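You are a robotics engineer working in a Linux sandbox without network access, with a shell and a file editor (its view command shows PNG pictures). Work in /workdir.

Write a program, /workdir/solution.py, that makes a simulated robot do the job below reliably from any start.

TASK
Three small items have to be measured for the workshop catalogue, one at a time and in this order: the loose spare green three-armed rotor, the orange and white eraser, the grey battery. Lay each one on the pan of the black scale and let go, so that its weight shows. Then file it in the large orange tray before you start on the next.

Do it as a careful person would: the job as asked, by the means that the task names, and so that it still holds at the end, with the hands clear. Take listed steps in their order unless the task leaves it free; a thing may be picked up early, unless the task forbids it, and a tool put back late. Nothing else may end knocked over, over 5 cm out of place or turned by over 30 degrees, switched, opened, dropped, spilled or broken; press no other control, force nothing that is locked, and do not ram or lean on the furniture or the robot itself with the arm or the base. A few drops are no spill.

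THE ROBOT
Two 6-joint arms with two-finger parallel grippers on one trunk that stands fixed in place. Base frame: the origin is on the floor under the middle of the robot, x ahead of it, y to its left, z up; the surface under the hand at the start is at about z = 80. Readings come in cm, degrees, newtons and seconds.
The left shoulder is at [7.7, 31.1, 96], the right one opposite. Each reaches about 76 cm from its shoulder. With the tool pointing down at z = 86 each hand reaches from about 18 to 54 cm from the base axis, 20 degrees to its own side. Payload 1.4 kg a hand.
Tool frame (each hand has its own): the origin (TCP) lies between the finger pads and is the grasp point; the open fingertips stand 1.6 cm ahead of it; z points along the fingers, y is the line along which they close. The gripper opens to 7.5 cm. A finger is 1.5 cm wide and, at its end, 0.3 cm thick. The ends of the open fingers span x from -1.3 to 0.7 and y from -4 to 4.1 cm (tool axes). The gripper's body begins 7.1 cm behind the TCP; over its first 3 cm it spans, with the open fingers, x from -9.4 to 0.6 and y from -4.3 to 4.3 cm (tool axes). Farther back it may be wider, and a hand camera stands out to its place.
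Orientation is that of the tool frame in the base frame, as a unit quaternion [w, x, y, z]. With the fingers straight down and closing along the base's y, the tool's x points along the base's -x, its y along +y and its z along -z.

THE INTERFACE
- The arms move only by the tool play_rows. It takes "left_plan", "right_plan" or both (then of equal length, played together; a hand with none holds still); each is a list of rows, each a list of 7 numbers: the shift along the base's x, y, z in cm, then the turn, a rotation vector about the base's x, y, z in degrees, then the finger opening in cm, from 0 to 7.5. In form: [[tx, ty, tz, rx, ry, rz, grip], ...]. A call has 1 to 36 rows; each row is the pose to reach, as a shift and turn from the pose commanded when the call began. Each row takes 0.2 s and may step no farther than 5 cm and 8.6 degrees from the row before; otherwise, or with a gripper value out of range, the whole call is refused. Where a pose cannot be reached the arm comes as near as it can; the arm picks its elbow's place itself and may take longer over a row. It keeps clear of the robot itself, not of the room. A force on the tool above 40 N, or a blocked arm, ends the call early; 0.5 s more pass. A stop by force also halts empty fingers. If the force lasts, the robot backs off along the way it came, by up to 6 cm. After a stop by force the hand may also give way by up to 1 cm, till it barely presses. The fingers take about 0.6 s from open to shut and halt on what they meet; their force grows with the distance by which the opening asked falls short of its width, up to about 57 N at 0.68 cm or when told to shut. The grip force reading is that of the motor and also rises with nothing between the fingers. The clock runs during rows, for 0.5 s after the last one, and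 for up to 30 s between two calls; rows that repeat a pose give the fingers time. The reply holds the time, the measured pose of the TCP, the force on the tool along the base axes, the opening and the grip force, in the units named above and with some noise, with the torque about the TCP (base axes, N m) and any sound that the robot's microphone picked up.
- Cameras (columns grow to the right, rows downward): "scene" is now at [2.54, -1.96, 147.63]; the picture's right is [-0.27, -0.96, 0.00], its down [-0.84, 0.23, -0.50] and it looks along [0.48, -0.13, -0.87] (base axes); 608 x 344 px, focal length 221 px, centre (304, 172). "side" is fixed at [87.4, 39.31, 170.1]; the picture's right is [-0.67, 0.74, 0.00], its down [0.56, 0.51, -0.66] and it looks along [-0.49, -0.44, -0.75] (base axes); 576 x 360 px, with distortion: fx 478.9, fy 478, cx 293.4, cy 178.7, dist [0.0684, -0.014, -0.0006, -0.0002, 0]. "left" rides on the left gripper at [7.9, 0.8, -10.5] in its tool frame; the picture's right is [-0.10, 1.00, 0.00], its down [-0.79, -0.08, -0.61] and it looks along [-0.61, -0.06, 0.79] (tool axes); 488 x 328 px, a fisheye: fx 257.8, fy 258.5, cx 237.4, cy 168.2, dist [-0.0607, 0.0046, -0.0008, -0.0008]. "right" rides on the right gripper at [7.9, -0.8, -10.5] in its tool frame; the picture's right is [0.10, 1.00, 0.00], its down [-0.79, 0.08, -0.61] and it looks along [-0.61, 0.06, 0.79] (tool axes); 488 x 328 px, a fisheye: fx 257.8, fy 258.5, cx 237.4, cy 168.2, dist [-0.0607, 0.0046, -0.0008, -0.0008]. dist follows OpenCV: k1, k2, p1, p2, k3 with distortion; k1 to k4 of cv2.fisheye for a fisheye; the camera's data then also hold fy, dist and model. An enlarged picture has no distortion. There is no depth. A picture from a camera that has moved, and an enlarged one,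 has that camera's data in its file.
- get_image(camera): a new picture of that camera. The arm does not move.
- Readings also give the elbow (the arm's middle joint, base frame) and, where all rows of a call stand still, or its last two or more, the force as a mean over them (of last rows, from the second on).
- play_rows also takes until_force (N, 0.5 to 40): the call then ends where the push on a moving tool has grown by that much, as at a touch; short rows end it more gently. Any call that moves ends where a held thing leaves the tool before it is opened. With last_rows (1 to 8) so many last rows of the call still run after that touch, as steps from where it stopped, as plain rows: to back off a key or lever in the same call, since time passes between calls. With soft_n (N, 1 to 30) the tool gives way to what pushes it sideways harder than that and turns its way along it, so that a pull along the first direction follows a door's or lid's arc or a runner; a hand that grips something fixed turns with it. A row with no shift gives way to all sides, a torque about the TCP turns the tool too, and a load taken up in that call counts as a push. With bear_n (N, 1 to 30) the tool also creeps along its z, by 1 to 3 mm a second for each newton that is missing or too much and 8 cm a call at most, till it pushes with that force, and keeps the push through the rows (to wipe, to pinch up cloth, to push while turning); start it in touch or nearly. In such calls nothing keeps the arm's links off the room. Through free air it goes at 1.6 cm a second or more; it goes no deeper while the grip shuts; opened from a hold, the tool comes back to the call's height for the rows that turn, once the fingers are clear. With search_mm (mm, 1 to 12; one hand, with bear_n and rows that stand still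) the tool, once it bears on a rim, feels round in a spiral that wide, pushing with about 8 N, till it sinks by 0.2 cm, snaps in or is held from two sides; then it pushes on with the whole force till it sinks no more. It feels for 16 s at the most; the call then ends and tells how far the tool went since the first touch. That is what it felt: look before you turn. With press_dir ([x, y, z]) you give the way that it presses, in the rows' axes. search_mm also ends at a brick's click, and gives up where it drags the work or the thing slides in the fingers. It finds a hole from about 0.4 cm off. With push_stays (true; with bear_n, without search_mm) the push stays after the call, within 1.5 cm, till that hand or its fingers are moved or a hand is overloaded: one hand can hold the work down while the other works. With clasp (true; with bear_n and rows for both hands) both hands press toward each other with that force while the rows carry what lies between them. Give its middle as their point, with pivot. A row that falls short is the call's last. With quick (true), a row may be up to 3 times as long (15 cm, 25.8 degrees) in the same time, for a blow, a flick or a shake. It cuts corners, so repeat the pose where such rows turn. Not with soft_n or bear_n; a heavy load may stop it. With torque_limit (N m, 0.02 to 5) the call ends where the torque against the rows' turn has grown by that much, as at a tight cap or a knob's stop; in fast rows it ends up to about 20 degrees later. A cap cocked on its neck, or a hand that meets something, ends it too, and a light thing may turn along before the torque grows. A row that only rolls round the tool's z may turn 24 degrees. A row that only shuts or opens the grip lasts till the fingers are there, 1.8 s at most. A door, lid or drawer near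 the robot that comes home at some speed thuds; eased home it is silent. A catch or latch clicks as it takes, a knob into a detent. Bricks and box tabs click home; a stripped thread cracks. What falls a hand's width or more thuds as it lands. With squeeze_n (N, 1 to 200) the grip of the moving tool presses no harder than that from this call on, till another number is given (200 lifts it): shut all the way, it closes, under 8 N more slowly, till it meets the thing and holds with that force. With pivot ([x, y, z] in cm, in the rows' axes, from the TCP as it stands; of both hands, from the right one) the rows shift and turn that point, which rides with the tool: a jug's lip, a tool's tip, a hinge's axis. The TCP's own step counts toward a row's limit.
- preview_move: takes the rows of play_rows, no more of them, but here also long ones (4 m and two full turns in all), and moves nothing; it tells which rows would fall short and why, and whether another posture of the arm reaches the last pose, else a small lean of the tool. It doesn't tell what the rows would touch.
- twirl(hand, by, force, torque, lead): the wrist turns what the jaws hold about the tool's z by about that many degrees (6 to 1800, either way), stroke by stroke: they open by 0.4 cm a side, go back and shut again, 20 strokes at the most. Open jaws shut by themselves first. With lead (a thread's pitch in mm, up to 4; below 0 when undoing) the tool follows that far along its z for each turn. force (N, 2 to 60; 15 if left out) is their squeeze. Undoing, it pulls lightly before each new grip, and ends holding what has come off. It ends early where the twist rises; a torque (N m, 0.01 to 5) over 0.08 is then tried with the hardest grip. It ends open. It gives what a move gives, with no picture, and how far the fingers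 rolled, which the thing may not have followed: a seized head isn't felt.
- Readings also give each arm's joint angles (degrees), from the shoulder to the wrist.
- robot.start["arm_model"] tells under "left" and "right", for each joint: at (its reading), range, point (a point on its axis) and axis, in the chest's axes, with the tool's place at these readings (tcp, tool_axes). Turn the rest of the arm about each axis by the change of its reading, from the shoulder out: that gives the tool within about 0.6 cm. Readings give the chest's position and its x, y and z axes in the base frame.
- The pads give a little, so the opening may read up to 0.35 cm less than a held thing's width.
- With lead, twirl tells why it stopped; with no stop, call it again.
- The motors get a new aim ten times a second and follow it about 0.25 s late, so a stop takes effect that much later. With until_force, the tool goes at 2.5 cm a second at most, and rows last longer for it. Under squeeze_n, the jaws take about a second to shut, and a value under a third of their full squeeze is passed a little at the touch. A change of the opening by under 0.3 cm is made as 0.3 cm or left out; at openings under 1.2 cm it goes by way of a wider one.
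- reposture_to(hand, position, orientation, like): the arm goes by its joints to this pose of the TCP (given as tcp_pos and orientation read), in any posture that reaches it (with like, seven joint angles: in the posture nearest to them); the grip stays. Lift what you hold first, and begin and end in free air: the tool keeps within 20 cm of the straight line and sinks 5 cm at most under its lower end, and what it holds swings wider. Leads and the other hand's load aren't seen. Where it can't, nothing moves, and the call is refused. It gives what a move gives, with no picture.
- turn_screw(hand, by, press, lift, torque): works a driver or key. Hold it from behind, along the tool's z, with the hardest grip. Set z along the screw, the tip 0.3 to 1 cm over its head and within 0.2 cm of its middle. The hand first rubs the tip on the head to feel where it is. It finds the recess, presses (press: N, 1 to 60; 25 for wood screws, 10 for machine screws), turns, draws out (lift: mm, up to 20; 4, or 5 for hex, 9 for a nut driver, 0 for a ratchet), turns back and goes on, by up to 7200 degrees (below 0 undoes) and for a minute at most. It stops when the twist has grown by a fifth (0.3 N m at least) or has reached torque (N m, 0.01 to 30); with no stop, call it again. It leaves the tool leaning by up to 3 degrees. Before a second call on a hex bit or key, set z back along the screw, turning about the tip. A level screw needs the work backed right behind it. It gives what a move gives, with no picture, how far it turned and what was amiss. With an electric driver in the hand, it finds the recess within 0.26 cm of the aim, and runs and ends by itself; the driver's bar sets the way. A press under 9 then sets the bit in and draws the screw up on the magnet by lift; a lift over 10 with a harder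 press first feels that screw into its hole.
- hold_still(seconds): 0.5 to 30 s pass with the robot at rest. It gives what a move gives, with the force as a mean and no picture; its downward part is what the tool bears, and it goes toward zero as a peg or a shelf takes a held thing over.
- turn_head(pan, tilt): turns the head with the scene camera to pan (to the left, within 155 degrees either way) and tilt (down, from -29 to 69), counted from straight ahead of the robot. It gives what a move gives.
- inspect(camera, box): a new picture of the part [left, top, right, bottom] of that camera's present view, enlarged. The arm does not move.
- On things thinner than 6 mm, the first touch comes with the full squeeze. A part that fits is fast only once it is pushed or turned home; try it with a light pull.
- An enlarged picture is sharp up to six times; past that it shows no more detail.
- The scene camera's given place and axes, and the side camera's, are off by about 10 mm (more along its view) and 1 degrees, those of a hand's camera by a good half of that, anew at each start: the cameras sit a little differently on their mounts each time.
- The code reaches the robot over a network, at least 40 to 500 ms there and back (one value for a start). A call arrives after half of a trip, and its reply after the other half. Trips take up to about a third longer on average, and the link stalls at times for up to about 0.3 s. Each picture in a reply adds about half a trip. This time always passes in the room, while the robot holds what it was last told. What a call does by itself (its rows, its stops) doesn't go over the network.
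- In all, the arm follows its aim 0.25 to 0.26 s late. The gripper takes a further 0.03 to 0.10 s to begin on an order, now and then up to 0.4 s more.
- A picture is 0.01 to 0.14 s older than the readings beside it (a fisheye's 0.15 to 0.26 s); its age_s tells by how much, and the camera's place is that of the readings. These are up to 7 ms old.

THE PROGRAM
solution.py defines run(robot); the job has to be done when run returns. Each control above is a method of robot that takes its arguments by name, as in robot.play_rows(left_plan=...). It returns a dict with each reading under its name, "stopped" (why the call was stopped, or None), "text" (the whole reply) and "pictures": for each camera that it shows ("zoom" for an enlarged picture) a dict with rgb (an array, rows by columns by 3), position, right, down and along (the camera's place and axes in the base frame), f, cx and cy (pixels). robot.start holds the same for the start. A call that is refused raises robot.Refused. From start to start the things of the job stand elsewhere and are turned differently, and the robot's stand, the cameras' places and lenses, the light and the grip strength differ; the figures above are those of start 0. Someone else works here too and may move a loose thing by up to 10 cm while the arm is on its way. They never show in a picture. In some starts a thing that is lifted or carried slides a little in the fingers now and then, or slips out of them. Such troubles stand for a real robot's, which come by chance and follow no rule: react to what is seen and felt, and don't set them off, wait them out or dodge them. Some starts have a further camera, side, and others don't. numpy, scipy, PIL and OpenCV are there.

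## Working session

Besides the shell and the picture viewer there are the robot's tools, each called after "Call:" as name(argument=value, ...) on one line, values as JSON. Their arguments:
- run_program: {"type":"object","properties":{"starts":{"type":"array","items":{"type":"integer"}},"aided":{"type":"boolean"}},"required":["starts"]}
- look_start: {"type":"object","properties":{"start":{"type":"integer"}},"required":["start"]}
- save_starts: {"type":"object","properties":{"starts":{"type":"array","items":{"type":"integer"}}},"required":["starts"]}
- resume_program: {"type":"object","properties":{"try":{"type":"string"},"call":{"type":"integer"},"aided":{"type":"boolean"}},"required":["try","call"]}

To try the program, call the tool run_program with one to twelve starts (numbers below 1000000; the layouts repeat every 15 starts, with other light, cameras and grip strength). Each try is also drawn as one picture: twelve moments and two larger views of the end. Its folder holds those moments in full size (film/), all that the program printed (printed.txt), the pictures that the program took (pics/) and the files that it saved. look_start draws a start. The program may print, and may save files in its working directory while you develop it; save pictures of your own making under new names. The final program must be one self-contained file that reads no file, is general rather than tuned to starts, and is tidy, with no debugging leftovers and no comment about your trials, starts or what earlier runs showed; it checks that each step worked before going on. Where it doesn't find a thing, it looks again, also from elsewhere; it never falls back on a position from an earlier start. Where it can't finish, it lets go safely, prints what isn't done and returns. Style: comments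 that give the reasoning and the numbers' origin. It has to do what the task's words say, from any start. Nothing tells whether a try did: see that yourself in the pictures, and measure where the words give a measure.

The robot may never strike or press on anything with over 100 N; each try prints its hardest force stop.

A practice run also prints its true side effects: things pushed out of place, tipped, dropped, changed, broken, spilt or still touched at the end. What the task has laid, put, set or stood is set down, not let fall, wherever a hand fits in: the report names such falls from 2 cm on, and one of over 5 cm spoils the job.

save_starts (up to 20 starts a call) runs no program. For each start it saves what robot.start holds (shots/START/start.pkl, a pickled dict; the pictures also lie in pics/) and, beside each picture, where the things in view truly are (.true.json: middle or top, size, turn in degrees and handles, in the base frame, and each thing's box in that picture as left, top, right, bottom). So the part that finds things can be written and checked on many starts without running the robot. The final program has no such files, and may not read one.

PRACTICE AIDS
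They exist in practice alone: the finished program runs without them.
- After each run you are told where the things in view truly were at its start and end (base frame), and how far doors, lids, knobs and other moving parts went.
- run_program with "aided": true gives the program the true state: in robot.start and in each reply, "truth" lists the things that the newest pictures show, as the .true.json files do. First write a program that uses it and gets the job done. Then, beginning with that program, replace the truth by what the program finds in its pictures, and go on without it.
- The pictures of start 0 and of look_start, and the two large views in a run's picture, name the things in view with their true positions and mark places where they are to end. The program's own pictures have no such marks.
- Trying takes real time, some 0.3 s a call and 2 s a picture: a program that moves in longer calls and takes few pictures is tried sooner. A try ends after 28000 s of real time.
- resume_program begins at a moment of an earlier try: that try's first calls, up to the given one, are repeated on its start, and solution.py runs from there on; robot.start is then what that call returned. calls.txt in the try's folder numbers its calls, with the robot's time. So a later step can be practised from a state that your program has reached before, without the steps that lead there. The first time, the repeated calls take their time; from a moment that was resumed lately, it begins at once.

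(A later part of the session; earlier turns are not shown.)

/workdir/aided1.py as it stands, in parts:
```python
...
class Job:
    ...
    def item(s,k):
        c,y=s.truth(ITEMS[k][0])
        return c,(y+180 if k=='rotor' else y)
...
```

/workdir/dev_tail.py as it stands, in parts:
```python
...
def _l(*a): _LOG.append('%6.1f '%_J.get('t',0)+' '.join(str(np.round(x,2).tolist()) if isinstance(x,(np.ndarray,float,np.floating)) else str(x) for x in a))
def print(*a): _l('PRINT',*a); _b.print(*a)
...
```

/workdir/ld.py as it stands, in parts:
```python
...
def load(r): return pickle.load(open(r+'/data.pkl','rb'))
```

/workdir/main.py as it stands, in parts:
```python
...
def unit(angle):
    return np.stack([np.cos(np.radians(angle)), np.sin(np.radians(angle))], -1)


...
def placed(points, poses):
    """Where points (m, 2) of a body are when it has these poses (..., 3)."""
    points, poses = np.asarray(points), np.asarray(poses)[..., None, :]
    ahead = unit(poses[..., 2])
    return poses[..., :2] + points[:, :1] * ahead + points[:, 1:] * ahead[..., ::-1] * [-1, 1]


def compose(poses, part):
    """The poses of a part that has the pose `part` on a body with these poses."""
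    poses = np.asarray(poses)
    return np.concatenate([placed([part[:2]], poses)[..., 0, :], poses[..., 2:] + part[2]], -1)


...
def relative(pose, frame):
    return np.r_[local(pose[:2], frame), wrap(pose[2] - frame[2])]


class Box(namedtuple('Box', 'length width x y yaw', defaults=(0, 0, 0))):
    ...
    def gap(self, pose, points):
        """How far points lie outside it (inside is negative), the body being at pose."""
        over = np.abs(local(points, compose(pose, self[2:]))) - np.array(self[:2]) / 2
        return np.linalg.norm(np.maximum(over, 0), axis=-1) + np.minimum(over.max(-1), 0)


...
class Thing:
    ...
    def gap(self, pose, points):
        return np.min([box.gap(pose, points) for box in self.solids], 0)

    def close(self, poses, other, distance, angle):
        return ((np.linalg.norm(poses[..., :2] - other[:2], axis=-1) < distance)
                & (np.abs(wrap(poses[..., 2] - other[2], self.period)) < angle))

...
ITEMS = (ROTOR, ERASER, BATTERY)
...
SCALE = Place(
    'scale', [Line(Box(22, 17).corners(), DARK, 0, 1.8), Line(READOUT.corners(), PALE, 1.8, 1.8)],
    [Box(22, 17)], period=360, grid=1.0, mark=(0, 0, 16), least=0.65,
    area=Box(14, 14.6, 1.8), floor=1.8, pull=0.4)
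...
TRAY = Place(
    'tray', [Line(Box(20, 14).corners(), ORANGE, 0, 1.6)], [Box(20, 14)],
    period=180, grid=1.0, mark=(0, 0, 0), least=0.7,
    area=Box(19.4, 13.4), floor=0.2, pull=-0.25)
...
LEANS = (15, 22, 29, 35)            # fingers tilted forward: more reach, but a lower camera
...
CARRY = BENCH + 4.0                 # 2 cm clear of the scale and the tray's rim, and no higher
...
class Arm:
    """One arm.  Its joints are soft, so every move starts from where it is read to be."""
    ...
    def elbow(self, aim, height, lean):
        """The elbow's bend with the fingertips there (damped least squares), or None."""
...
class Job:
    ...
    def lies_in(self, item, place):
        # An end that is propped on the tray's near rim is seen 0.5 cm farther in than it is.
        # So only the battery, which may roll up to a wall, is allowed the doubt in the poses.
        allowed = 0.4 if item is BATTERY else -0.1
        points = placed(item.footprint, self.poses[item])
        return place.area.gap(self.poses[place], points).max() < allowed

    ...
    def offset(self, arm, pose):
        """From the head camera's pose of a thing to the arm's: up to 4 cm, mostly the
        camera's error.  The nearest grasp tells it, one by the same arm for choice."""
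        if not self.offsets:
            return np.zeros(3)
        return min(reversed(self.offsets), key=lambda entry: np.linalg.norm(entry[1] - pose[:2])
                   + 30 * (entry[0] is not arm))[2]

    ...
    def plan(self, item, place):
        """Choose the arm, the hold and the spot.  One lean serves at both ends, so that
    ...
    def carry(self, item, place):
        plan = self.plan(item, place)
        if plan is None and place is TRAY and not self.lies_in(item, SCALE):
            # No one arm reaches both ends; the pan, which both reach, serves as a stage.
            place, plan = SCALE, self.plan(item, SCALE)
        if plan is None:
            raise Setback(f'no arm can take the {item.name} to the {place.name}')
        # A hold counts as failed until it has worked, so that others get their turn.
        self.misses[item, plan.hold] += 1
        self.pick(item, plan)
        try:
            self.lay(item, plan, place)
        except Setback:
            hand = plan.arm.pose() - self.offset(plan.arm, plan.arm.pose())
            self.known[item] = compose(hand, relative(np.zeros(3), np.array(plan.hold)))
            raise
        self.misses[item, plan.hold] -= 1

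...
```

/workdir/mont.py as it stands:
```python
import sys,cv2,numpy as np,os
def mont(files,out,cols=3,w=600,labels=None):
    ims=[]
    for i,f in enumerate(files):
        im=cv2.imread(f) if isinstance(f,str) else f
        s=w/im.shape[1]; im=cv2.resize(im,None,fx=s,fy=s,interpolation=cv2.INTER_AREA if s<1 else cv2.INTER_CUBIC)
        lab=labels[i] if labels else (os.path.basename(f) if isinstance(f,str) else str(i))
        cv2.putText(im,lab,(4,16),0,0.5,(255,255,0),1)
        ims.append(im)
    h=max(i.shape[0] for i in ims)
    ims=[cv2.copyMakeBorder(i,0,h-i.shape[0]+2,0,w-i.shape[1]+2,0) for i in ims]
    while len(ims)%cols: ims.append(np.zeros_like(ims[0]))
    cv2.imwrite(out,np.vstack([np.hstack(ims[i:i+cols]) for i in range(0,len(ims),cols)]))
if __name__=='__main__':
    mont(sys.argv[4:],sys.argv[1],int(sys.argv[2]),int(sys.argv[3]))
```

```bash
cd /workdir && cat > t16.py <<'E'
import pickle,json,glob,sys,numpy as np
from multiprocessing import Pool
from main import *
class R:
    Refused=Exception
def job(n):
    r=R(); r.start=pickle.load(open(f'shots/{n}/start.pkl','rb'))
    T={}
    for f in glob.glob(f'shots/{n}/pics/*.true.json')+glob.glob(f'shots/{n}/*.true.json'):
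        j=json.load(open(f)); j=j if isinstance(j,list) else j.get('things',j)
        for t in j: T[t['name']]=t
    J=Job(r); s=T['bench scale']; t=T['orange block tray']
    c=lambda t:(t.get('centre') or t.get('middle') or t['top'])[:2]
    J.poses={SCALE:np.r_[c(s),0.],TRAY:np.r_[c(t),t['yaw']]}
    return J
def one(a):
    n,name,loc,yaw=a; J=job(n); it=[i for i in ITEMS if i.name==name][0]
    J.poses[it]=compose(J.poses[SCALE],[*loc,yaw]); J.offsets=[(J.arms[0],np.zeros(2),np.array([1.,1,0]))]
    p=J.plan(it,TRAY); q=J.plan(it,SCALE)
    return a,J.lies_in(it,SCALE),None if p is None else (round(p.cost,1),p.arm.side[0],p.lean),None if q is None else (round(q.cost,1),q.arm.side[0],q.lean)
if __name__=='__main__':
    A=[(n,name,loc,yaw) for n in (5,7,14,10,3) for name,yaws in (('rotor',(0,60)),('eraser',(0,)),('battery',(0,))) for yaw in yaws for loc in ((1.8,0),(5,3.5),(5.5,6),(8,5),(1.8,6))]
    with Pool(4) as P:
        for r in P.imap(one,A): print(*r)
E
time python3 t16.py
```

```text
(5, 'rotor', (1.8, 0), 0) True (np.float64(1.9), 'r', 22) (np.float64(1.7), 'l', 15)
(5, 'rotor', (5, 3.5), 0) False (np.float64(3.2), 'r', 29) (np.float64(2.2), 'l', 22)
(5, 'rotor', (5.5, 6), 0) False (np.float64(3.8), 'r', 35) (np.float64(2.2), 'l', 22)
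(5, 'rotor', (8, 5), 0) False (np.float64(4.6), 'r', 35) (np.float64(3.2), 'l', 29)
(5, 'rotor', (1.8, 6), 0) False (np.float64(2.9), 'r', 29) (np.float64(1.1), 'l', 15)
(5, 'rotor', (1.8, 0), 60) True (np.float64(2.0), 'r', 22) (np.float64(2.1), 'l', 15)
(5, 'rotor', (5, 3.5), 60) True (np.float64(3.8), 'r', 35) (np.float64(2.2), 'l', 22)
(5, 'rotor', (5.5, 6), 60) False (np.float64(5.1), 'r', 35) (np.float64(1.9), 'l', 15)
(5, 'rotor', (8, 5), 60) False None (np.float64(2.7), 'l', 22)
(5, 'rotor', (1.8, 6), 60) False (np.float64(3.8), 'r', 35) (np.float64(1.1), 'l', 15)
(5, 'eraser', (1.8, 0), 0) True (np.float64(2.8), 'r', 29) (np.float64(2.8), 'l', 22)
(5, 'eraser', (5, 3.5), 0) True (np.float64(4.3), 'r', 35) (np.float64(3.2), 'l', 22)
(5, 'eraser', (5.5, 6), 0) True (np.float64(9.1), 'l', 35) (np.float64(2.8), 'l', 22)
(5, 'eraser', (8, 5), 0) False (np.float64(9.4), 'l', 35) (np.float64(3.7), 'l', 29)
(5, 'eraser', (1.8, 6), 0) True (np.float64(4.0), 'r', 35) (np.float64(2.1), 'l', 15)
(5, 'battery', (1.8, 0), 0) True (np.float64(2.6), 'r', 29) (np.float64(2.8), 'l', 22)
(5, 'battery', (5, 3.5), 0) True (np.float64(4.2), 'r', 35) (np.float64(3.2), 'l', 22)
(5, 'battery', (5.5, 6), 0) True (np.float64(9.5), 'l', 35) (np.float64(2.8), 'l', 22)
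(5, 'battery', (8, 5), 0) False None (np.float64(3.7), 'l', 29)
(5, 'battery', (1.8, 6), 0) True (np.float64(3.9), 'r', 35) (np.float64(2.1), 'l', 15)
(7, 'rotor', (1.8, 0), 0) True (np.float64(2.2), 'r', 22) (np.float64(1.0), 'l', 15)
(7, 'rotor', (5, 3.5), 0) False (np.float64(3.7), 'r', 29) (np.float64(1.3), 'l', 15)
(7, 'rotor', (5.5, 6), 0) False (np.float64(4.2), 'r', 35) (np.float64(1.2), 'l', 15)
(7, 'rotor', (8, 5), 0) False (np.float64(5.1), 'r', 35) (np.float64(2.1), 'l', 22)
(7, 'rotor', (1.8, 6), 0) False (np.float64(3.3), 'r', 29) (np.float64(0.8), 'l', 15)
(7, 'rotor', (1.8, 0), 60) True (np.float64(2.5), 'r', 22) (np.float64(1.1), 'l', 15)
(7, 'rotor', (5, 3.5), 60) True (np.float64(4.2), 'r', 35) (np.float64(1.1), 'l', 15)
(7, 'rotor', (5.5, 6), 60) False None (np.float64(1.0), 'l', 15)
(7, 'rotor', (8, 5), 60) False None (np.float64(2.0), 'l', 22)
(7, 'rotor', (1.8, 6), 60) False (np.float64(4.2), 'r', 35) (np.float64(0.7), 'l', 15)
(7, 'eraser', (1.8, 0), 0) True (np.float64(3.0), 'r', 29) (np.float64(2.3), 'l', 15)
(7, 'eraser', (5, 3.5), 0) True (np.float64(5.1), 'r', 35) (np.float64(2.5), 'l', 22)
(7, 'eraser', (5.5, 6), 0) True None (np.float64(2.4), 'l', 15)
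(7, 'eraser', (8, 5), 0) False None (np.float64(3.1), 'l', 22)
(7, 'eraser', (1.8, 6), 0) True (np.float64(4.9), 'r', 35) (np.float64(1.4), 'l', 15)
(7, 'battery', (1.8, 0), 0) True (np.float64(2.8), 'r', 29) (np.float64(2.3), 'l', 15)
(7, 'battery', (5, 3.5), 0) True (np.float64(4.9), 'r', 35) (np.float64(2.5), 'l', 22)
(7, 'battery', (5.5, 6), 0) True None (np.float64(2.4), 'l', 15)
(7, 'battery', (8, 5), 0) False None (np.float64(3.1), 'l', 22)
(7, 'battery', (1.8, 6), 0) True (np.float64(4.7), 'r', 35) (np.float64(1.4), 'l', 15)
(14, 'rotor', (1.8, 0), 0) True (np.float64(1.8), 'r', 22) (np.float64(1.1), 'l', 15)
(14, 'rotor', (5, 3.5), 0) False (np.float64(3.0), 'r', 29) (np.float64(1.7), 'l', 15)
(14, 'rotor', (5.5, 6), 0) False (np.float64(3.7), 'r', 35) (np.float64(1.3), 'l', 15)
(14, 'rotor', (8, 5), 0) False (np.float64(4.3), 'r', 35) (np.float64(2.3), 'l', 22)
(14, 'rotor', (1.8, 6), 0) False (np.float64(2.8), 'r', 29) (np.float64(0.9), 'l', 15)
(14, 'rotor', (1.8, 0), 60) True (np.float64(2.0), 'r', 22) (np.float64(1.2), 'l', 15)
(14, 'rotor', (5, 3.5), 60) True (np.float64(3.8), 'r', 35) (np.float64(1.6), 'l', 15)
(14, 'rotor', (5.5, 6), 60) False (np.float64(3.9), 'l', 29) (np.float64(1.2), 'l', 15)
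(14, 'rotor', (8, 5), 60) False (np.float64(4.2), 'l', 29) (np.float64(2.1), 'l', 22)
(14, 'rotor', (1.8, 6), 60) False (np.float64(3.6), 'r', 35) (np.float64(0.9), 'l', 15)
(14, 'eraser', (1.8, 0), 0) True (np.float64(2.6), 'r', 22) (np.float64(2.6), 'l', 22)
(14, 'eraser', (5, 3.5), 0) True (np.float64(4.3), 'r', 35) (np.float64(2.7), 'l', 22)
(14, 'eraser', (5.5, 6), 0) True (np.float64(4.5), 'l', 35) (np.float64(2.6), 'l', 22)
(14, 'eraser', (8, 5), 0) False (np.float64(4.8), 'l', 35) (np.float64(3.5), 'l', 29)
(14, 'eraser', (1.8, 6), 0) True (np.float64(4.0), 'r', 35) (np.float64(1.6), 'l', 15)
(14, 'battery', (1.8, 0), 0) True (np.float64(2.5), 'r', 22) (np.float64(2.6), 'l', 22)
(14, 'battery', (5, 3.5), 0) True (np.float64(4.2), 'r', 35) (np.float64(2.7), 'l', 22)
(14, 'battery', (5.5, 6), 0) True (np.float64(4.4), 'l', 35) (np.float64(2.6), 'l', 22)
(14, 'battery', (8, 5), 0) False (np.float64(4.7), 'l', 35) (np.float64(3.5), 'l', 29)
(14, 'battery', (1.8, 6), 0) True (np.float64(3.9), 'r', 35) (np.float64(1.6), 'l', 15)
(10, 'rotor', (1.8, 0), 0) True (np.float64(1.0), 'r', 15) (np.float64(0.3), 'l', 15)
(10, 'rotor', (5, 3.5), 0) False (np.float64(2.8), 'r', 29) (np.float64(0.4), 'l', 15)
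(10, 'rotor', (5.5, 6), 0) False (np.float64(3.2), 'r', 29) (np.float64(0.5), 'l', 15)
(10, 'rotor', (8, 5), 0) False (np.float64(3.8), 'r', 35) (np.float64(0.5), 'l', 15)
(10, 'rotor', (1.8, 6), 0) False (np.float64(2.7), 'r', 22) (np.float64(0.4), 'l', 15)
(10, 'rotor', (1.8, 0), 60) True (np.float64(2.0), 'r', 22) (np.float64(0.4), 'l', 15)
(10, 'rotor', (5, 3.5), 60) True (np.float64(3.8), 'r', 35) (np.float64(0.4), 'l', 15)
(10, 'rotor', (5.5, 6), 60) False (np.float64(5.0), 'r', 35) (np.float64(0.3), 'l', 15)
(10, 'rotor', (8, 5), 60) False None (np.float64(0.4), 'l', 15)
(10, 'rotor', (1.8, 6), 60) False (np.float64(3.7), 'r', 35) (np.float64(0.3), 'l', 15)
(10, 'eraser', (1.8, 0), 0) True (np.float64(2.0), 'r', 22) (np.float64(0.7), 'l', 15)
(10, 'eraser', (5, 3.5), 0) True (np.float64(4.0), 'r', 35) (np.float64(0.7), 'l', 15)
(10, 'eraser', (5.5, 6), 0) True None (np.float64(0.6), 'l', 15)
(10, 'eraser', (8, 5), 0) False None (np.float64(0.9), 'l', 15)
(10, 'eraser', (1.8, 6), 0) True (np.float64(4.1), 'r', 35) (np.float64(0.7), 'l', 15)
(10, 'battery', (1.8, 0), 0) True (np.float64(2.0), 'r', 22) (np.float64(0.7), 'l', 15)
(10, 'battery', (5, 3.5), 0) True (np.float64(4.0), 'r', 35) (np.float64(0.7), 'l', 15)
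(10, 'battery', (5.5, 6), 0) True None (np.float64(0.6), 'l', 15)
(10, 'battery', (8, 5), 0) False None (np.float64(0.9), 'l', 15)
(10, 'battery', (1.8, 6), 0) True (np.float64(4.1), 'r', 35) (np.float64(0.7), 'l', 15)
(3, 'rotor', (1.8, 0), 0) True (np.float64(0.7), 'r', 15) (np.float64(0.3), 'l', 15)
(3, 'rotor', (5, 3.5), 0) False (np.float64(1.8), 'r', 22) (np.float64(0.4), 'l', 15)
(3, 'rotor', (5.5, 6), 0) False (np.float64(2.7), 'r', 29) (np.float64(0.3), 'l', 15)
(3, 'rotor', (8, 5), 0) False (np.float64(2.9), 'r', 29) (np.float64(0.5), 'l', 15)
(3, 'rotor', (1.8, 6), 0) False (np.float64(1.8), 'r', 22) (np.float64(0.4), 'l', 15)
(3, 'rotor', (1.8, 0), 60) True (np.float64(1.1), 'r', 15) (np.float64(0.3), 'l', 15)
(3, 'rotor', (5, 3.5), 60) True (np.float64(3.0), 'r', 29) (np.float64(0.4), 'l', 15)
(3, 'rotor', (5.5, 6), 60) False (np.float64(3.8), 'r', 35) (np.float64(0.4), 'l', 15)
(3, 'rotor', (8, 5), 60) False (np.float64(4.0), 'r', 35) (np.float64(0.4), 'l', 15)
(3, 'rotor', (1.8, 6), 60) False (np.float64(2.9), 'r', 29) (np.float64(0.4), 'l', 15)
(3, 'eraser', (1.8, 0), 0) True (np.float64(1.4), 'r', 15) (np.float64(0.8), 'l', 15)
(3, 'eraser', (5, 3.5), 0) True (np.float64(3.4), 'r', 29) (np.float64(0.7), 'l', 15)
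(3, 'eraser', (5.5, 6), 0) True (np.float64(4.6), 'r', 35) (np.float64(0.7), 'l', 15)
(3, 'eraser', (8, 5), 0) False (np.float64(5.5), 'r', 35) (np.float64(0.7), 'l', 15)
(3, 'eraser', (1.8, 6), 0) True (np.float64(3.6), 'r', 35) (np.float64(0.7), 'l', 15)
(3, 'battery', (1.8, 0), 0) True (np.float64(1.3), 'r', 15) (np.float64(0.8), 'l', 15)
(3, 'battery', (5, 3.5), 0) True (np.float64(3.4), 'r', 29) (np.float64(0.7), 'l', 15)
(3, 'battery', (5.5, 6), 0) True (np.float64(4.5), 'r', 35) (np.float64(0.7), 'l', 15)
(3, 'battery', (8, 5), 0) False (np.float64(5.4), 'r', 35) (np.float64(0.7), 'l', 15)
(3, 'battery', (1.8, 6), 0) True (np.float64(3.5), 'r', 35) (np.float64(0.7), 'l', 15)
real	1m43.596s
user	3m16.649s
sys	0m6.458s
```

```bash
cd /workdir && cat moved_tail.py; python3 - <<'E'
import json,glob,numpy as np,cv2
from mont import mont
fs=sorted(glob.glob('runs/020_start20090/pics/*_zoom.json')); ims=[];lab=[]
for f in fs:
    n=int(f.split('/')[-1].split('_')[0]); j=json.load(open(f))
    if j['position'][2]<130: print(f.split('/')[-1],np.round(j['position'],1),np.round(j['along'],2))
E
```

```text
# ======== development: the place is not where the plan had it; a carry has to be undone
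_M=dict(n=0)
_lay=Job.lay
def _lay2(s,item,plan,place):
    if 'rng' not in _M: _M['rng']=np.random.default_rng(int(abs(s.robot.start['right_tcp_pos'][0]*1000))); _M['undo']=_M['rng'].integers(1,7)
    _M['n']+=1; g=_M['rng']
    if _M['n']==_M['undo']:
        plan.arm.convey(compose(plan.spot,plan.hold),plan.lean); raise Setback('simulated: cannot lay')
    old=s.poses[place]; new=old+np.r_[g.uniform(4,10)*unit(g.uniform(60,300)),g.uniform(-15,15)]
    _l('   FAKE',place.name,old,'->',new)
    for t,p in list(s.poses.items()):
        if t is place or place.gap(old,p[:2])<0 and t is not item: s.poses[t]=compose(new,relative(p,old))
    return _lay(s,item,plan._replace(spot=compose(new,relative(plan.spot,old))),place)
Job.lay=_lay2
_wrap(Job,'has_moved',lambda r,dt,s,p:_l('   has_moved',r,s.poses[p]))
009_zoom.json [ 17.4  46.  103.6] [ 0.79 -0.06 -0.6 ]
013_zoom.json [ 17.5 -46.2 103.5] [ 0.8   0.06 -0.6 ]
023_zoom.json [37.9 20.7 96.9] [ 0.79 -0.08 -0.6 ]
026_zoom.json [36.8 20.5 92.9] [ 0.78 -0.13 -0.61]
038_zoom.json [36.2 20.1 90.1] [ 0.78 -0.14 -0.61]
077_zoom.json [ 48.3 -14.8  98.6] [-0.07  0.79 -0.61]
080_zoom.json [ 49.8 -11.9  94.3] [-0.17  0.77 -0.61]
091_zoom.json [41.9 -4.5 94.5] [ 0.78  0.55 -0.3 ]
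100_zoom.json [42.  -4.6 94.4] [ 0.77  0.56 -0.3 ]
103_zoom.json [43.4 -2.5 90.5] [ 0.73  0.62 -0.3 ]
115_zoom.json [43.8 -2.  88.2] [ 0.73  0.63 -0.27]
125_zoom.json [42.1 -4.  90.4] [ 0.71  0.64 -0.3 ]
139_zoom.json [43.6 -2.9 88. ] [ 0.72  0.65 -0.25]
147_zoom.json [41.9 -4.2 90.1] [ 0.71  0.64 -0.29]
151_zoom.json [42.7 -3.4 89.9] [ 0.72  0.64 -0.28]
163_zoom.json [43.  -3.  87.9] [ 0.73  0.64 -0.24]
172_zoom.json [41.8 -3.9 90. ] [ 0.71  0.64 -0.28]
185_zoom.json [43.1 -3.2 87.9] [ 0.72  0.65 -0.24]
197_zoom.json [ 52.7 -13.2  94.2] [-0.1   0.95 -0.3 ]
201_zoom.json [ 53.9 -12.   90.1] [-0.2   0.93 -0.3 ]
214_zoom.json [ 54.6 -12.2  87.8] [-0.21  0.94 -0.28]
218_zoom.json [ 54.4 -14.1  90.6] [-0.26  0.92 -0.31]
221_zoom.json [ 53.5 -12.9  90.2] [-0.2   0.93 -0.3 ]
225_zoom.json [ 53.  -12.3  90.1] [-0.16  0.94 -0.3 ]
235_zoom.json [ 53.3 -12.   88. ] [-0.15  0.95 -0.29]
271_zoom.json [33.6 21.4 97.1] [ 0.38 -0.7  -0.6 ]
274_zoom.json [36.  21.7 93. ] [ 0.33 -0.72 -0.61]
284_zoom.json [35.6 21.9 90.2] [ 0.33 -0.72 -0.6 ]
310_zoom.json [35.1 -3.1 98.7] [ 0.78  0.12 -0.61]
313_zoom.json [36.2 -1.8 94.8] [ 0.78  0.17 -0.6 ]
321_zoom.json [36.1 -1.7 92.1] [ 0.78  0.17 -0.6 ]
358_zoom.json [35.2 38.3 96.8] [ 0.42 -0.68 -0.6 ]
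362_zoom.json [37.3 38.8 93. ] [ 0.36 -0.71 -0.61]
372_zoom.json [36.8 38.9 90.1] [ 0.35 -0.71 -0.61]
402_zoom.json [35.8 -0.1 97.4] [ 0.86  0.12 -0.5 ]
405_zoom.json [36.2 -1.1 92.9] [ 0.84  0.17 -0.51]
417_zoom.json [36.2 -1.1 90.9] [ 0.85  0.18 -0.5 ]
```

```bash
cd /workdir && python3 - <<'E'
s=open('main.py').read()
old='''        if plan is None and place is TRAY and not self.lies_in(item, SCALE):
            # No one arm reaches both ends; the pan, which both reach, serves as a stage.
            place, plan = SCALE, self.plan(item, SCALE)
'''
new='''        # If no one arm reaches both ends, or only at full stretch, the item goes by way of
        # the pan's middle, which both reach.  Within 3 cm is as near as it can be laid.
        awkward = plan is None or plan.lean == LEANS[-1]
        middle = compose(self.poses[SCALE], SCALE.area[2:])
        if place is TRAY and awkward and not item.close(self.poses[item], middle, 3, 360):
            stage = self.plan(item, SCALE)
            if plan is None or stage is not None and stage.lean < plan.lean:
                place, plan = SCALE, stage
'''
assert old in s
open('main.py','w').write(s.replace(old,new))
E
cat > corner_tail.py <<'E'

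# ======== development: each item is first laid in a far corner of the pan
_C={}
_lay=Job.lay
def _lay4(s,item,plan,place):
    if 'rng' not in _C: _C['rng']=np.random.default_rng(int(abs(s.robot.start['right_tcp_pos'][0]*1000)))
    g=_C['rng']
    if place is SCALE and item not in _C:
        _C[item]=1
        for _ in range(50):
            loc=np.array([1.8,0])+g.uniform(3.5,6)*unit(g.uniform(20,95))
            spot=np.r_[placed([loc],s.poses[SCALE])[0],plan.spot[2]]
            if plan.arm.elbow(compose(spot,plan.hold)+s.offset(plan.arm,spot),CARRY,plan.lean): break
        else: return _lay(s,item,plan,place)
        _l('   CORNER',item.name,loc); plan=plan._replace(spot=spot)
    return _lay(s,item,plan,place)
Job.lay=_lay4
_di=Arm.drawn_in
def _di2(s,aim,h,lean):
    r=_di(s,aim,h,lean)
    if np.linalg.norm(r[:2]-aim[:2])>0.01: _l('      drawn in',float(np.linalg.norm(r[:2]-aim[:2])),'h',float(h),'lean',float(lean))
    return r
Arm.drawn_in=_di2
E
cat > t17.py <<'E'
from t16 import *
def two(a):
    n,name=a; J=job(n); it=[i for i in ITEMS if i.name==name][0]; out=[]
    for loc in ((5.5,6),(1.8,2.9),(4,2)):
        J.poses[it]=compose(J.poses[SCALE],[*loc,0]); J.offsets=[(J.arms[0],np.zeros(2),np.array([1.5,1.5,0]))]
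        if loc==(5.5,6): q=J.plan(it,SCALE); out.append(np.round(relative(q.spot,J.poses[SCALE]),1).tolist())
        else: p=J.plan(it,TRAY); out.append(None if p is None else (float(round(p.cost,1)),p.arm.side[0],p.lean))
    return a,out
with Pool(4) as P:
    for r in P.imap(two,[(n,k) for n in (0,1,5,7,10,12,14) for k in('rotor','eraser')]): print(*r)
E
python3 t17.py; cat main.py dev_tail.py corner_tail.py > solution.py
```

```text
(0, 'rotor') [[1.8, 0.0, -30.0], (1.1, 'r', 15), (1.9, 'r', 22)]
(0, 'eraser') [[1.8, 0.0, 0.0], (1.8, 'r', 22), (2.2, 'r', 22)]
(1, 'rotor') [[1.8, 0.0, 15.0], (0.9, 'r', 15), (1.8, 'r', 22)]
(1, 'eraser') [[1.8, 0.0, 0.0], (1.9, 'r', 22), (2.3, 'r', 22)]
(5, 'rotor') [[1.8, 0.0, 30.0], (2.8, 'r', 22), (2.9, 'r', 29)]
(5, 'eraser') [[1.8, 0.0, 0.0], (3.6, 'r', 35), (3.7, 'r', 35)]
(7, 'rotor') [[1.8, 0.0, 30.0], (3.2, 'r', 29), (3.3, 'r', 29)]
(7, 'eraser') [[1.8, 0.0, 0.0], (4.0, 'r', 35), (4.3, 'r', 35)]
(10, 'rotor') [[1.8, 0.0, 30.0], (1.9, 'r', 22), (2.3, 'r', 22)]
(10, 'eraser') [[1.8, 0.0, 0.0], (3.4, 'r', 29), (3.6, 'r', 35)]
(12, 'rotor') [[1.8, 0.0, 30.0], (1.3, 'l', 15), (1.5, 'l', 15)]
(12, 'eraser') [[1.8, 0.0, 0.0], (2.2, 'l', 22), (2.4, 'l', 22)]
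(14, 'rotor') [[1.8, 0.0, 30.0], (2.5, 'r', 22), (2.9, 'r', 29)]
(14, 'eraser') [[1.8, 0.0, 0.0], (3.6, 'r', 35), (3.7, 'r', 35)]
```

Call:
run_program(starts=[1010,1012,1000,1019], aided=true)

```text
start 1010: the program ran to its end; ended at 505 s after 322 calls; force stops 0; side effects: none; picture: runs/022_start1010/film.png
truly, at the start (base frame, cm): spare printed rotor without magnets middle [49.1, 17.6, 80.5], turned 120.0 degrees; bench scale pan top [48.1, 0.0, 81.8], turned -90.0 degrees; orange block tray top [44.8, -27.0, 80.2], turned -56.0 degrees; eraser middle [39.2, 12.9, 80.6], turned 124.0 degrees; grey battery middle [40.8, 29.3, 80.5], turned 126.0 degrees; bench scale tare button middle [37.7, -5.5, 81.9], slid to -0.0 (shut 0.0, open 0.2); bench scale middle [46.3, 0.0, 80.9], turned -90.0 degrees; orange block tray middle [44.8, -27.0, 80.8], turned -56.0 degrees; pencil middle [52.8, 49.5, 80.4], turned -85.0 degrees; yellow release key middle [63.6, -6.1, 83.8], slid to -0.0 (shut 0.0, open 0.5); start tile middle [65.0, -7.0, 82.5], turned -90.0 degrees; riser block middle [65.0, -7.0, 80.6], turned -150.0 degrees; medium rail middle [65.0, -16.0, 81.8], turned -90.0 degrees; green lever middle [65.0, -25.0, 85.8], turned to -0.0 degrees (shut 0.0, open 360.0); blue ball middle [65.1, 10.5, 81.1], turned -90.0 degrees
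truly, at the end (base frame, cm): spare printed rotor without magnets middle [46.5, -29.2, 80.7], turned 58.0 degrees; bench scale pan top [48.1, 0.0, 81.8], turned -90.0 degrees; orange block tray top [45.1, -27.0, 80.2], turned -56.0 degrees; eraser middle [40.2, -22.6, 80.8], turned -166.0 degrees; grey battery middle [39.5, -25.7, 80.7], turned 163.0 degrees; pencil middle [52.8, 49.5, 80.4], turned -85.0 degrees; orange block tray middle [45.1, -27.0, 80.8], turned -56.0 degrees; catch tile middle [65.0, -49.0, 88.6], turned -90.0 degrees; riser block middle [65.0, -49.0, 87.6], turned -30.0 degrees; riser block middle [65.0, -49.0, 86.6], turned -90.0 degrees; riser block middle [65.0, -49.0, 85.6], turned -90.0 degrees; riser block middle [65.0, -49.0, 84.6], turned -90.0 degrees; red release key middle [63.1, -62.1, 83.3], slid to -0.0 (shut 0.0, open 0.5); riser block middle [65.0, -49.0, 83.6], turned -30.0 degrees; riser block middle [65.0, -49.0, 82.6], turned -30.0 degrees; riser block middle [65.0, -49.0, 81.6], turned 90.0 degrees
truly, parts that move: bench scale tare button slides from 0 (shut) to 2 (open) mm: -0 at the start, -0 to -0 on the way, -0 at the end; yellow release key slides from 0 (shut) to 5 (open) mm: -0 at the start, -0 to -0 on the way, -0 at the end; green lever turns from 0 (shut) to 360 (open) degrees: -0 at the start, -0 to -0 on the way, -0 at the end; red release key slides from 0 (shut) to 5 (open) mm: -0 at the start, -0 to -0 on the way, -0 at the end
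All three items are weighed and filed.

start 1012: the program ran to its end; ended at 514 s after 390 calls; force stops 0; side effects: none; picture: runs/022_start1012/film.png
truly, at the start (base frame, cm): spare printed rotor without magnets middle [53.2, 18.5, 80.5], turned -49.0 degrees; bench scale pan top [47.3, 1.8, 81.8], turned -90.0 degrees; orange block tray top [54.9, -23.8, 80.2], turned 2.0 degrees; eraser middle [42.3, 15.5, 80.6], turned -53.0 degrees; grey battery middle [34.9, 17.9, 80.5], turned 0.0 degrees; bench scale tare button middle [36.9, -3.7, 81.9], slid to -0.0 (shut 0.0, open 0.2); bench scale middle [45.5, 1.8, 80.9], turned -90.0 degrees; orange block tray middle [54.9, -23.8, 80.8], turned 2.0 degrees; green ball middle [63.8, 14.8, 81.1], turned -90.0 degrees; orange battery middle [62.7, 29.1, 80.7], turned -86.0 degrees; blue ball middle [64.3, 12.3, 81.1], turned -90.0 degrees; medium rail middle [70.0, -11.0, 81.8], turned -90.0 degrees; ball lift middle [70.0, -20.1, 85.6], turned -90.0 degrees; yellow battery tray middle [64.5, 26.8, 80.5], turned -84.0 degrees; wooden ball dish middle [65.5, 13.8, 81.1], turned -90.0 degrees; start tile middle [70.0, -2.0, 82.5], turned -90.0 degrees
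truly, at the end (base frame, cm): spare printed rotor without magnets middle [48.7, -23.3, 80.7], turned -59.0 degrees; bench scale pan top [47.3, 1.8, 81.8], turned -90.0 degrees; orange block tray top [54.9, -23.8, 80.2], turned 2.0 degrees; eraser middle [58.5, -24.6, 80.8], turned 2.0 degrees; grey battery middle [52.5, -19.7, 80.7], turned 16.0 degrees; pencil middle [57.8, 54.5, 80.4], turned -85.0 degrees; orange block tray middle [54.9, -23.8, 80.8], turned 2.0 degrees
truly, parts that move: bench scale tare button slides from 0 (shut) to 2 (open) mm: -0 at the start, -0 to -0 on the way, -0 at the end; red release key slides from 0 (shut) to 5 (open) mm: -0 at the start, -0 to -0 on the way, -0 at the end; yellow release key slides from 0 (shut) to 5 (open) mm: -0 at the start, -0 to -0 on the way, -0 at the end; green lever turns from 0 (shut) to 360 (open) degrees: -0 at the start, -0 to -0 on the way, -0 at the end
All three items are weighed and filed.

start 1000: the program ran to its end; ended at 574 s after 443 calls; force stops 0; side effects: none; picture: runs/022_start1000/film.png
truly, at the start (base frame, cm): spare printed rotor without magnets middle [49.7, 27.2, 80.5], turned -68.0 degrees; bench scale pan top [42.3, 4.7, 81.8], turned -90.0 degrees; orange block tray top [48.5, -30.2, 80.2], turned -102.0 degrees; eraser middle [34.3, 20.0, 80.6], turned -102.0 degrees; grey battery middle [35.2, 36.5, 80.5], turned -96.0 degrees; bench scale tare button middle [31.9, -0.8, 81.9], slid to -0.0 (shut 0.0, open 0.2); bench scale middle [40.5, 4.7, 80.9], turned -90.0 degrees; orange battery middle [57.7, 32.0, 80.7], turned -86.0 degrees; yellow battery tray middle [59.5, 29.7, 80.5], turned -84.0 degrees; orange battery middle [60.8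, 32.0, 80.7], turned -98.0 degrees; pencil middle [52.8, 49.5, 80.4], turned -85.0 degrees; green ball middle [58.8, 17.7, 81.1], turned -90.0 degrees; blue ball middle [59.3, 15.2, 81.1], turned -90.0 degrees; orange block tray middle [48.5, -30.2, 80.8], turned -102.0 degrees; wooden ball dish middle [60.5, 16.7, 81.1], turned -90.0 degrees; silver ball middle [61.4, 18.1, 81.1], turned -90.0 degrees
truly, at the end (base frame, cm): spare printed rotor without magnets middle [47.9, -31.9, 80.7], turned -118.0 degrees; bench scale pan top [42.3, 4.7, 81.8], turned -90.0 degrees; orange block tray top [48.6, -30.2, 80.2], turned -102.0 degrees; eraser middle [48.4, -23.2, 80.8], turned 16.0 degrees; grey battery middle [49.3, -26.3, 80.7], turned -179.0 degrees; pencil middle [52.8, 49.5, 80.4], turned -85.0 degrees; orange block tray middle [48.6, -30.2, 80.8], turned -102.0 degrees; catch tile middle [65.0, -49.0, 88.6], turned -90.0 degrees; riser block middle [65.0, -49.0, 87.6], turned -30.0 degrees; riser block middle [65.0, -49.0, 86.6], turned -90.0 degrees; riser block middle [65.0, -49.0, 85.6], turned -90.0 degrees; orange battery middle [57.7, 32.0, 80.7], turned -86.0 degrees; riser block middle [65.0, -49.0, 84.6], turned -90.0 degrees; riser block middle [65.0, -49.0, 83.6], turned -30.0 degrees; red release key middle [63.1, -62.1, 83.3], slid to -0.0 (shut 0.0, open 0.5); riser block middle [65.0, -49.0, 82.6], turned -30.0 degrees
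truly, parts that move: bench scale tare button slides from 0 (shut) to 2 (open) mm: -0 at the start, -0 to -0 on the way, -0 at the end; yellow release key slides from 0 (shut) to 5 (open) mm: -0 at the start, -0 to -0 on the way, -0 at the end; red release key slides from 0 (shut) to 5 (open) mm: -0 at the start, -0 to -0 on the way, -0 at the end; test key slides from 0 (shut) to 3 (open) mm: -0 at the start, -0 to -0 on the way, -0 at the end; green lever turns from 0 (shut) to 360 (open) degrees: -0 at the start, -0 to -0 on the way, -0 at the end
Looking again: the rotor is not where it was expected.
All three items are weighed and filed.

start 1019: the program ran to its end; ended at 505 s after 345 calls; force stops 0; side effects: none; picture: runs/022_start1019/film.png
truly, at the start (base frame, cm): spare printed rotor without magnets middle [45.5, 18.4, 80.5], turned -158.0 degrees; bench scale pan top [47.3, 0.7, 81.8], turned -90.0 degrees; orange block tray top [48.5, -17.6, 80.2], turned -172.0 degrees; eraser middle [37.8, 16.6, 80.6], turned -83.0 degrees; grey battery middle [35.2, 26.9, 80.5], turned 109.0 degrees; bench scale tare button middle [36.9, -4.8, 81.9], slid to -0.0 (shut 0.0, open 0.2); bench scale middle [45.5, 0.7, 80.9], turned -90.0 degrees; orange block tray middle [48.5, -17.6, 80.8], turned -172.0 degrees; orange battery middle [62.7, 28.0, 80.7], turned -86.0 degrees; yellow battery tray middle [64.5, 25.7, 80.5], turned -84.0 degrees; green ball middle [63.8, 13.7, 81.1], turned -90.0 degrees; orange battery middle [65.8, 28.0, 80.7], turned -98.0 degrees; blue ball middle [64.3, 11.2, 81.1], turned -90.0 degrees; wooden ball dish middle [65.5, 12.7, 81.1], turned -90.0 degrees; silver ball middle [66.4, 14.1, 81.1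], turned -90.0 degrees; red ball middle [66.9, 11.4, 81.1], turned -90.0 degrees
truly, at the end (base frame, cm): spare printed rotor without magnets middle [43.4, -17.6, 80.7], turned -162.0 degrees; bench scale pan top [47.3, 0.7, 81.8], turned -90.0 degrees; orange block tray top [48.7, -17.6, 80.2], turned -172.0 degrees; eraser middle [52.0, -18.2, 80.8], turned 18.0 degrees; grey battery middle [47.3, -14.9, 80.7], turned -177.0 degrees; pencil middle [57.8, 54.5, 80.4], turned -85.0 degrees; orange block tray middle [48.7, -17.6, 80.8], turned -172.0 degrees
truly, parts that move: bench scale tare button slides from 0 (shut) to 2 (open) mm: -0 at the start, -0 to -0 on the way, -0 at the end; yellow release key slides from 0 (shut) to 5 (open) mm: -0 at the start, -0 to -0 on the way, -0 at the end; red release key slides from 0 (shut) to 5 (open) mm: -0 at the start, -0 to -0 on the way, -0 at the end; test key slides from 0 (shut) to 3 (open) mm: -0 at the start, -0 to -0 on the way, -0 at the end; green lever turns from 0 (shut) to 360 (open) degrees: -0 at the start, -0 to -0 on the way, -0 at the end
All three items are weighed and filed.
```

```bash
cd /workdir && for d in runs/022_*; do echo == $d; grep -E "PLAN|CORNER|landed|drawn|PRINT" $d/log.txt | cut -c1-135 | sed 's/margin.*local/../'; done
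```

```text
== runs/022_start1000
  22.3 PLAN 0.4s rotor scale cost 0.47 left lean 15 hold [-1.0, -1.73, 240.0, 0.7, 0.0] .. [1.8,
  47.2    landed [0.01, -0.01, -0.71] z 0.24 elbow 81.5
  50.1    CORNER rotor [3.7, 3.81]
  67.3    landed [-0.29, 0.0, 0.3] z 0.41 elbow 80.3
  78.2 PLAN 0.4s rotor scale cost 0.25 left lean 15 hold [-1.0, -1.73, 240.0, 0.7, 0.0] .. [1.8, 
 104.0    landed [0.01, 0.02, -0.79] z 0.36 elbow 81.3
 121.8    landed [-0.15, -0.05, -0.23] z 0.56 elbow 80.9
 131.9 PLAN 0.5s rotor tray cost 0.74 right lean 15 hold [-1.0, 1.73, 300.0, 0.7, 0.0] .. [-4.
 146.4 PRINT Looking again: the rotor is not where it was expected.
 150.5 PLAN 0.5s rotor tray cost 1.14 right lean 15 hold [-1.0, 1.73, 300.0, 0.7, 0.0] .. [-4.
 176.6    landed [0.17, -0.06, -0.98] z 1.69 elbow 62.6
 193.1    landed [-0.09, 0.03, 1.81] z 1.08 elbow 67.3
 216.1    landed [-0.2, 0.01, -0.02] z 0.71 elbow 100.1
 225.4 PLAN 0.5s eraser scale cost 1.29 left lean 15 hold [0.0, 0.0, 0.0, 2.2, 0.0] .. [1.8, 0.0,
 251.8    landed [0.05, -0.05, -3.95] z 0.21 elbow 121.5
 254.7    CORNER eraser [6.32, 2.15]
 274.6    landed [-0.71, 0.43, -0.39] z 0.56 elbow 73.7
 285.8 PLAN 0.5s eraser scale cost 0.97 left lean 15 hold [0.0, 0.0, 0.0, 2.2, 0.0] .. [1.8, -0.0
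 311.9    landed [0.04, 0.02, -3.46] z 0.37 elbow 73.5
 330.6    landed [-0.31, 0.19, -0.13] z 0.44 elbow 85.6
 340.7 PLAN 1.0s eraser tray cost 1.84 right lean 22 hold [0.0, 0.0, 0.0, 2.2, 0.0] .. [5.0, 1
 367.6    landed [0.0, 0.1, 0.45] z 1.42 elbow 62.2
 392.8    landed [-0.71, 0.07, -0.12] z 1.18 elbow 104.7
 403.6 PLAN 0.4s battery scale cost 1.2 left lean 15 hold [0.0, 0.0, 0.0, 1.0, 0.0] .. [1.8, 0.0,
 428.5    landed [0.08, 0.05, 1.23] z 0.18 elbow 126.1
 431.2    CORNER battery [4.63, 3.58]
 450.2    landed [-0.23, 0.15, 0.5] z 0.32 elbow 82.0
 459.3 PLAN 0.8s battery tray cost 4.05 right lean 35 hold [0.0, 0.0, 0.0, 1.0, 0.0] .. [3.0, -
 459.3 PLAN 0.1s battery scale cost 0.75 left lean 15 hold [0.0, 0.0, 0.0, 1.0, 0.0] .. [1.8, 0.0
 485.7    landed [-0.2, 0.16, -0.07] z 0.36 elbow 81.5
 504.3    landed [-0.25, 0.09, -0.02] z 0.38 elbow 85.5
 514.5 PLAN 0.5s battery tray cost 2.24 right lean 22 hold [0.0, 0.0, 0.0, 1.0, 0.0] .. [3.0, -2
 540.0    landed [0.1, 0.05, -0.12] z 1.67 elbow 66.2
 563.3    landed [-0.12, -0.02, -0.07] z 1.0 elbow 100.6
 574.0 PRINT All three items are weighed and filed.
== runs/022_start1010
  25.7 PLAN 0.6s rotor scale cost 0.74 left lean 15 hold [-1.0, 1.73, 300.0, 0.7, 0.0] .. [1.8,
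  54.3    landed [-0.06, -0.0, 0.43] z 0.43 elbow 92.5
  58.1    CORNER rotor [4.97, 4.29]
  77.6    landed [-0.62, -0.03, 0.58] z 0.57 elbow 60.3
  89.6 PLAN 0.4s rotor scale cost 1.03 left lean 15 hold [-1.0, 1.73, 300.0, 0.7, 0.0] .. [1.8,
 121.3    landed [-0.42, 0.0, -2.11] z 0.58 elbow 60.4
 143.2    landed [-0.45, 0.04, -0.1] z 0.65 elbow 62.9
 154.4 PLAN 0.8s rotor tray cost 1.74 right lean 22 hold [2.0, 0.0, 0.0, 0.7, 0.0] .. [-4.0, -1
 189.2    landed [0.38, -0.03, -0.25] z 1.07 elbow 56.8
 216.5    landed [-0.11, -0.02, 0.2] z 0.73 elbow 102.4
 229.0 PLAN 0.6s eraser scale cost 1.88 left lean 15 hold [0.0, 0.0, 180.0, 2.2, 0.0] .. [0.8, 
 257.9    landed [-0.09, -0.02, -1.09] z 0.54 elbow 105.7
 261.4    CORNER eraser [2.96, 4.59]
 281.4    landed [-0.28, 0.18, -0.16] z 0.68 elbow 56.3
 291.1 PLAN 2.8s eraser tray cost 3.33 right lean 29 hold [0.0, 0.0, 180.0, 2.2, 0.0] .. [5.0
 326.8    landed [-0.01, 0.08, 0.87] z 1.32 elbow 58.9
 352.9    landed [-0.15, 0.03, -0.08] z 0.82 elbow 132.5
 363.0 PLAN 0.4s battery scale cost 2.12 left lean 15 hold [0.0, 0.0, 180.0, 1.0, 0.0] .. [0.8,
 393.1    landed [-0.0, -0.05, 0.77] z 0.41 elbow 111.8
 396.5    CORNER battery [1.84, 5.53]
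 418.1    landed [-0.03, -0.01, -0.1] z 0.65 elbow 64.8
 428.8 PLAN 2.5s battery tray cost 3.38 right lean 29 hold [0.0, 0.0, 0.0, 1.0, 0.0] .. [2.0,
 465.0    landed [-0.19, -0.09, 0.23] z 1.33 elbow 58.2
 492.6    landed [-0.43, -0.19, 0.04] z 0.84 elbow 132.7
 503.8 PRINT All three items are weighed and filed.
== runs/022_start1012
  22.8 PLAN 0.4s rotor scale cost 0.85 left lean 15 hold [-1.0, 1.73, 300.0, 0.7, 0.0] .. [1.8, 0
  49.6    landed [-0.09, -0.1, 1.37] z 0.19 elbow 73.2
  52.5    CORNER rotor [5.81, 2.1]
  69.2    landed [-0.29, 0.05, -0.54] z 0.3 elbow 60.1
  78.7 PLAN 0.4s rotor scale cost 1.24 left lean 15 hold [-1.0, 1.73, 300.0, 0.7, 0.0] .. [1.8, 
 107.3    landed [-0.19, 0.01, 2.59] z 0.28 elbow 58.3
 128.3    landed [-0.32, 0.06, -0.14] z 0.33 elbow 71.7
 139.2 PLAN 0.5s rotor tray cost 2.33 right lean 22 hold [2.0, 0.0, 0.0, 0.7, 0.0] .. [-5.0, -1
 167.3    landed [-0.05, -0.03, -1.06] z 1.52 elbow 52.0
 180.3    landed [-0.02, -0.07, -0.01] z 1.59 elbow 56.4
 204.4    landed [-0.05, -0.0, 0.15] z 1.01 elbow 96.2
 216.3 PLAN 0.4s eraser scale cost 1.27 left lean 15 hold [0.0, 0.0, 0.0, 2.2, 0.0] .. [1.8, 0.0,
 242.2    landed [-0.0, -0.02, 0.03] z 0.19 elbow 103.9
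 245.3    CORNER eraser [1.94, 3.74]
 264.0    landed [-0.38, 0.17, -0.05] z 0.29 elbow 67.6
 274.6 PLAN 1.0s eraser tray cost 3.95 right lean 29 hold [0.0, 0.0, 0.0, 2.2, 0.0] .. [4.0, -2
 301.9    landed [-0.06, 0.0, -0.33] z 1.64 elbow 56.2
 326.4    landed [-0.9, -0.05, 0.08] z 1.39 elbow 81.5
 337.5 PLAN 0.4s battery scale cost 1.16 left lean 15 hold [0.0, 0.0, 0.0, 1.0, 0.0] .. [1.8, -0.
 364.0    landed [0.03, 0.01, -2.08] z 0.15 elbow 124.9
 366.8    CORNER battery [3.52, 4.33]
 385.5    landed [-0.19, 0.13, -0.1] z 0.24 elbow 61.4
 396.4 PLAN 1.2s battery tray cost 4.78 right lean 35 hold [0.0, 0.0, 0.0, 1.0, 0.0] .. [-1.0,
 396.4 PLAN 0.4s battery scale cost 1.85 left lean 15 hold [0.0, 0.0, 0.0, 1.0, 0.0] .. [1.8, 0.0
 423.8    landed [0.22, -0.1, -0.71] z 0.29 elbow 61.4
 440.9    landed [-0.07, 0.05, 0.16] z 0.31 elbow 58.5
 451.0 PLAN 1.1s battery tray cost 3.17 right lean 22 hold [0.0, 0.0, 0.0, 1.0, 0.0] .. [-1.0, 
 479.7    landed [0.19, 0.14, -0.9] z 1.06 elbow 57.6
 501.2    landed [-0.13, -0.03, -0.08] z 0.87 elbow 86.4
 513.6 PRINT All three items are weighed and filed.
== runs/022_start1019
  24.3 PLAN 0.4s rotor scale cost 0.73 left lean 15 hold [-1.0, 1.73, 300.0, 0.7, 0.0] .. [1.8,
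  52.6    landed [0.19, 0.07, 6.02] z 0.29 elbow 105.6
  70.0    landed [-0.09, 0.02, -2.69] z 0.31 elbow 106.6
  73.4    CORNER rotor [4.3, 4.36]
  92.9    landed [-0.64, -0.01, -0.32] z 0.5 elbow 70.7
 103.8 PLAN 1.8s rotor tray cost 2.64 right lean 29 hold [2.0, 0.0, 0.0, 0.7, 0.0] .. [-4.0, 1
 130.2    landed [0.3, -0.03, -0.75] z 1.0 elbow 52.7
 153.1    landed [-0.25, 0.01, 0.05] z 0.73 elbow 118.0
 164.3 PLAN 0.8s eraser scale cost 1.62 left lean 15 hold [0.0, 0.0, 0.0, 2.2, 0.0] .. [1.8, -0.
 193.9    landed [-0.1, -0.12, 0.26] z 0.32 elbow 113.6
 197.2    CORNER eraser [6.68, 3.33]
 200.0       drawn in 0.3 h 84.32 lean 15.0
 206.5       drawn in 0.3 h 84.32 lean 15.0
 216.4    landed [-0.0, 0.02, -0.03] z 0.85 elbow 38.8
 219.8       drawn in 1.2 h 87.0 lean 14.93
 221.3       drawn in 0.3 h 87.0 lean 13.55
 226.2 PLAN 0.8s eraser scale cost 3.25 left lean 22 hold [0.0, 0.0, 0.0, 2.2, 0.0] .. [1.8, 0.0
 254.4    landed [0.87, -0.58, -2.13] z 0.7 elbow 60.0
 277.3    landed [-0.25, 0.21, 0.24] z 1.25 elbow 70.3
 287.7 PLAN 2.3s eraser tray cost 2.0 right lean 22 hold [0.0, 0.0, 0.0, 2.2, 0.0] .. [4.0, -1
 318.8    landed [-0.11, -0.0, 0.95] z 0.57 elbow 65.0
 343.4    landed [-0.02, -0.06, -0.37] z 0.39 elbow 90.8
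 355.9 PLAN 0.4s battery scale cost 1.68 left lean 15 hold [0.0, 0.0, 180.0, 1.0, 0.0] .. [1.8
 385.1    landed [-0.14, -0.21, 0.73] z 0.21 elbow 126.2
 402.1    landed [0.06, 0.01, 0.29] z 0.21 elbow 128.1
 405.3    CORNER battery [2.91, 4.04]
 426.9    landed [-0.28, 0.23, 0.05] z 0.48 elbow 61.6
 437.6 PLAN 2.4s battery tray cost 3.2 right lean 29 hold [0.0, 0.0, 0.0, 1.0, 0.0] .. [1.0, 3.
 467.2    landed [0.25, 0.3, -0.6] z 0.83 elbow 54.7
 491.8    landed [-0.45, -0.21, -0.61] z 0.52 elbow 106.3
 504.2 PRINT All three items are weighed and filed.
```

```bash
cd /workdir && cat > t18.py <<'E'
from t16 import *
import collections
NM=dict(rotor='spare printed rotor without magnets',eraser='eraser',battery='grey battery')
def truth(n):
    T={}
    for f in glob.glob(f'shots/{n}/pics/*.true.json')+glob.glob(f'shots/{n}/*.true.json'):
        j=json.load(open(f)); j=j if isinstance(j,list) else j.get('things',j)
        for t in j: T[t['name']]=t
    return T
def two(a):
    n,name=a; J=job(n); T=truth(n); it=[i for i in ITEMS if i.name==name][0]; out=[]
    if NM[name] not in T: return a,None
    t=T[NM[name]]; c=(t.get('centre') or t.get('middle'))[:2]
    edge=T['pencil'].get('centre',[0])[0]-27 if 'pencil' in T else 20
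    for ang in range(0,360,45):
        for r in (10,):
            p=np.r_[np.array(c)+r*unit(ang),t['yaw']+(90 if name!='rotor' else 0)*0]
            if p[0]<edge+1 or SCALE.gap(J.poses[SCALE],placed(it.footprint,p)).min()<0.5: continue
            J.poses[it]=p; J.offsets=[(J.arms[0],np.zeros(2),np.array([.5,.5,0]))]
            q=J.plan(it,SCALE)
            if q is None or q.cost>4 or q.lean==35: out.append((np.round(p).tolist(),None if q is None else (float(round(q.cost,1)),q.arm.side[0],q.lean)))
    return a,out
with Pool(4) as P:
    for r in P.imap(two,[(n,k) for n in range(15) for k in NM]):
        if r[1]!=[]: print(*r)
E
time python3 t18.py
```

```text
(0, 'rotor') [([63.0, 12.0, -97.0], (4.4, 'l', 35)), ([60.0, 5.0, -97.0], (4.3, 'l', 35))]
(1, 'eraser') [([63.0, 12.0, 143.0], (5.9, 'l', 35)), ([60.0, 20.0, 143.0], (4.2, 'l', 29)), ([60.0, 5.0, 143.0], (5.1, 'l', 35))]
(8, 'battery') [([59.0, 19.0, -105.0], (5.2, 'l', 22)), ([56.0, 12.0, -105.0], (5.1, 'l', 22))]
(10, 'eraser') [([27.0, 13.0, -102.0], (5.0, 'l', 15))]
real	0m58.250s
user	1m40.083s
sys	0m8.871s
```

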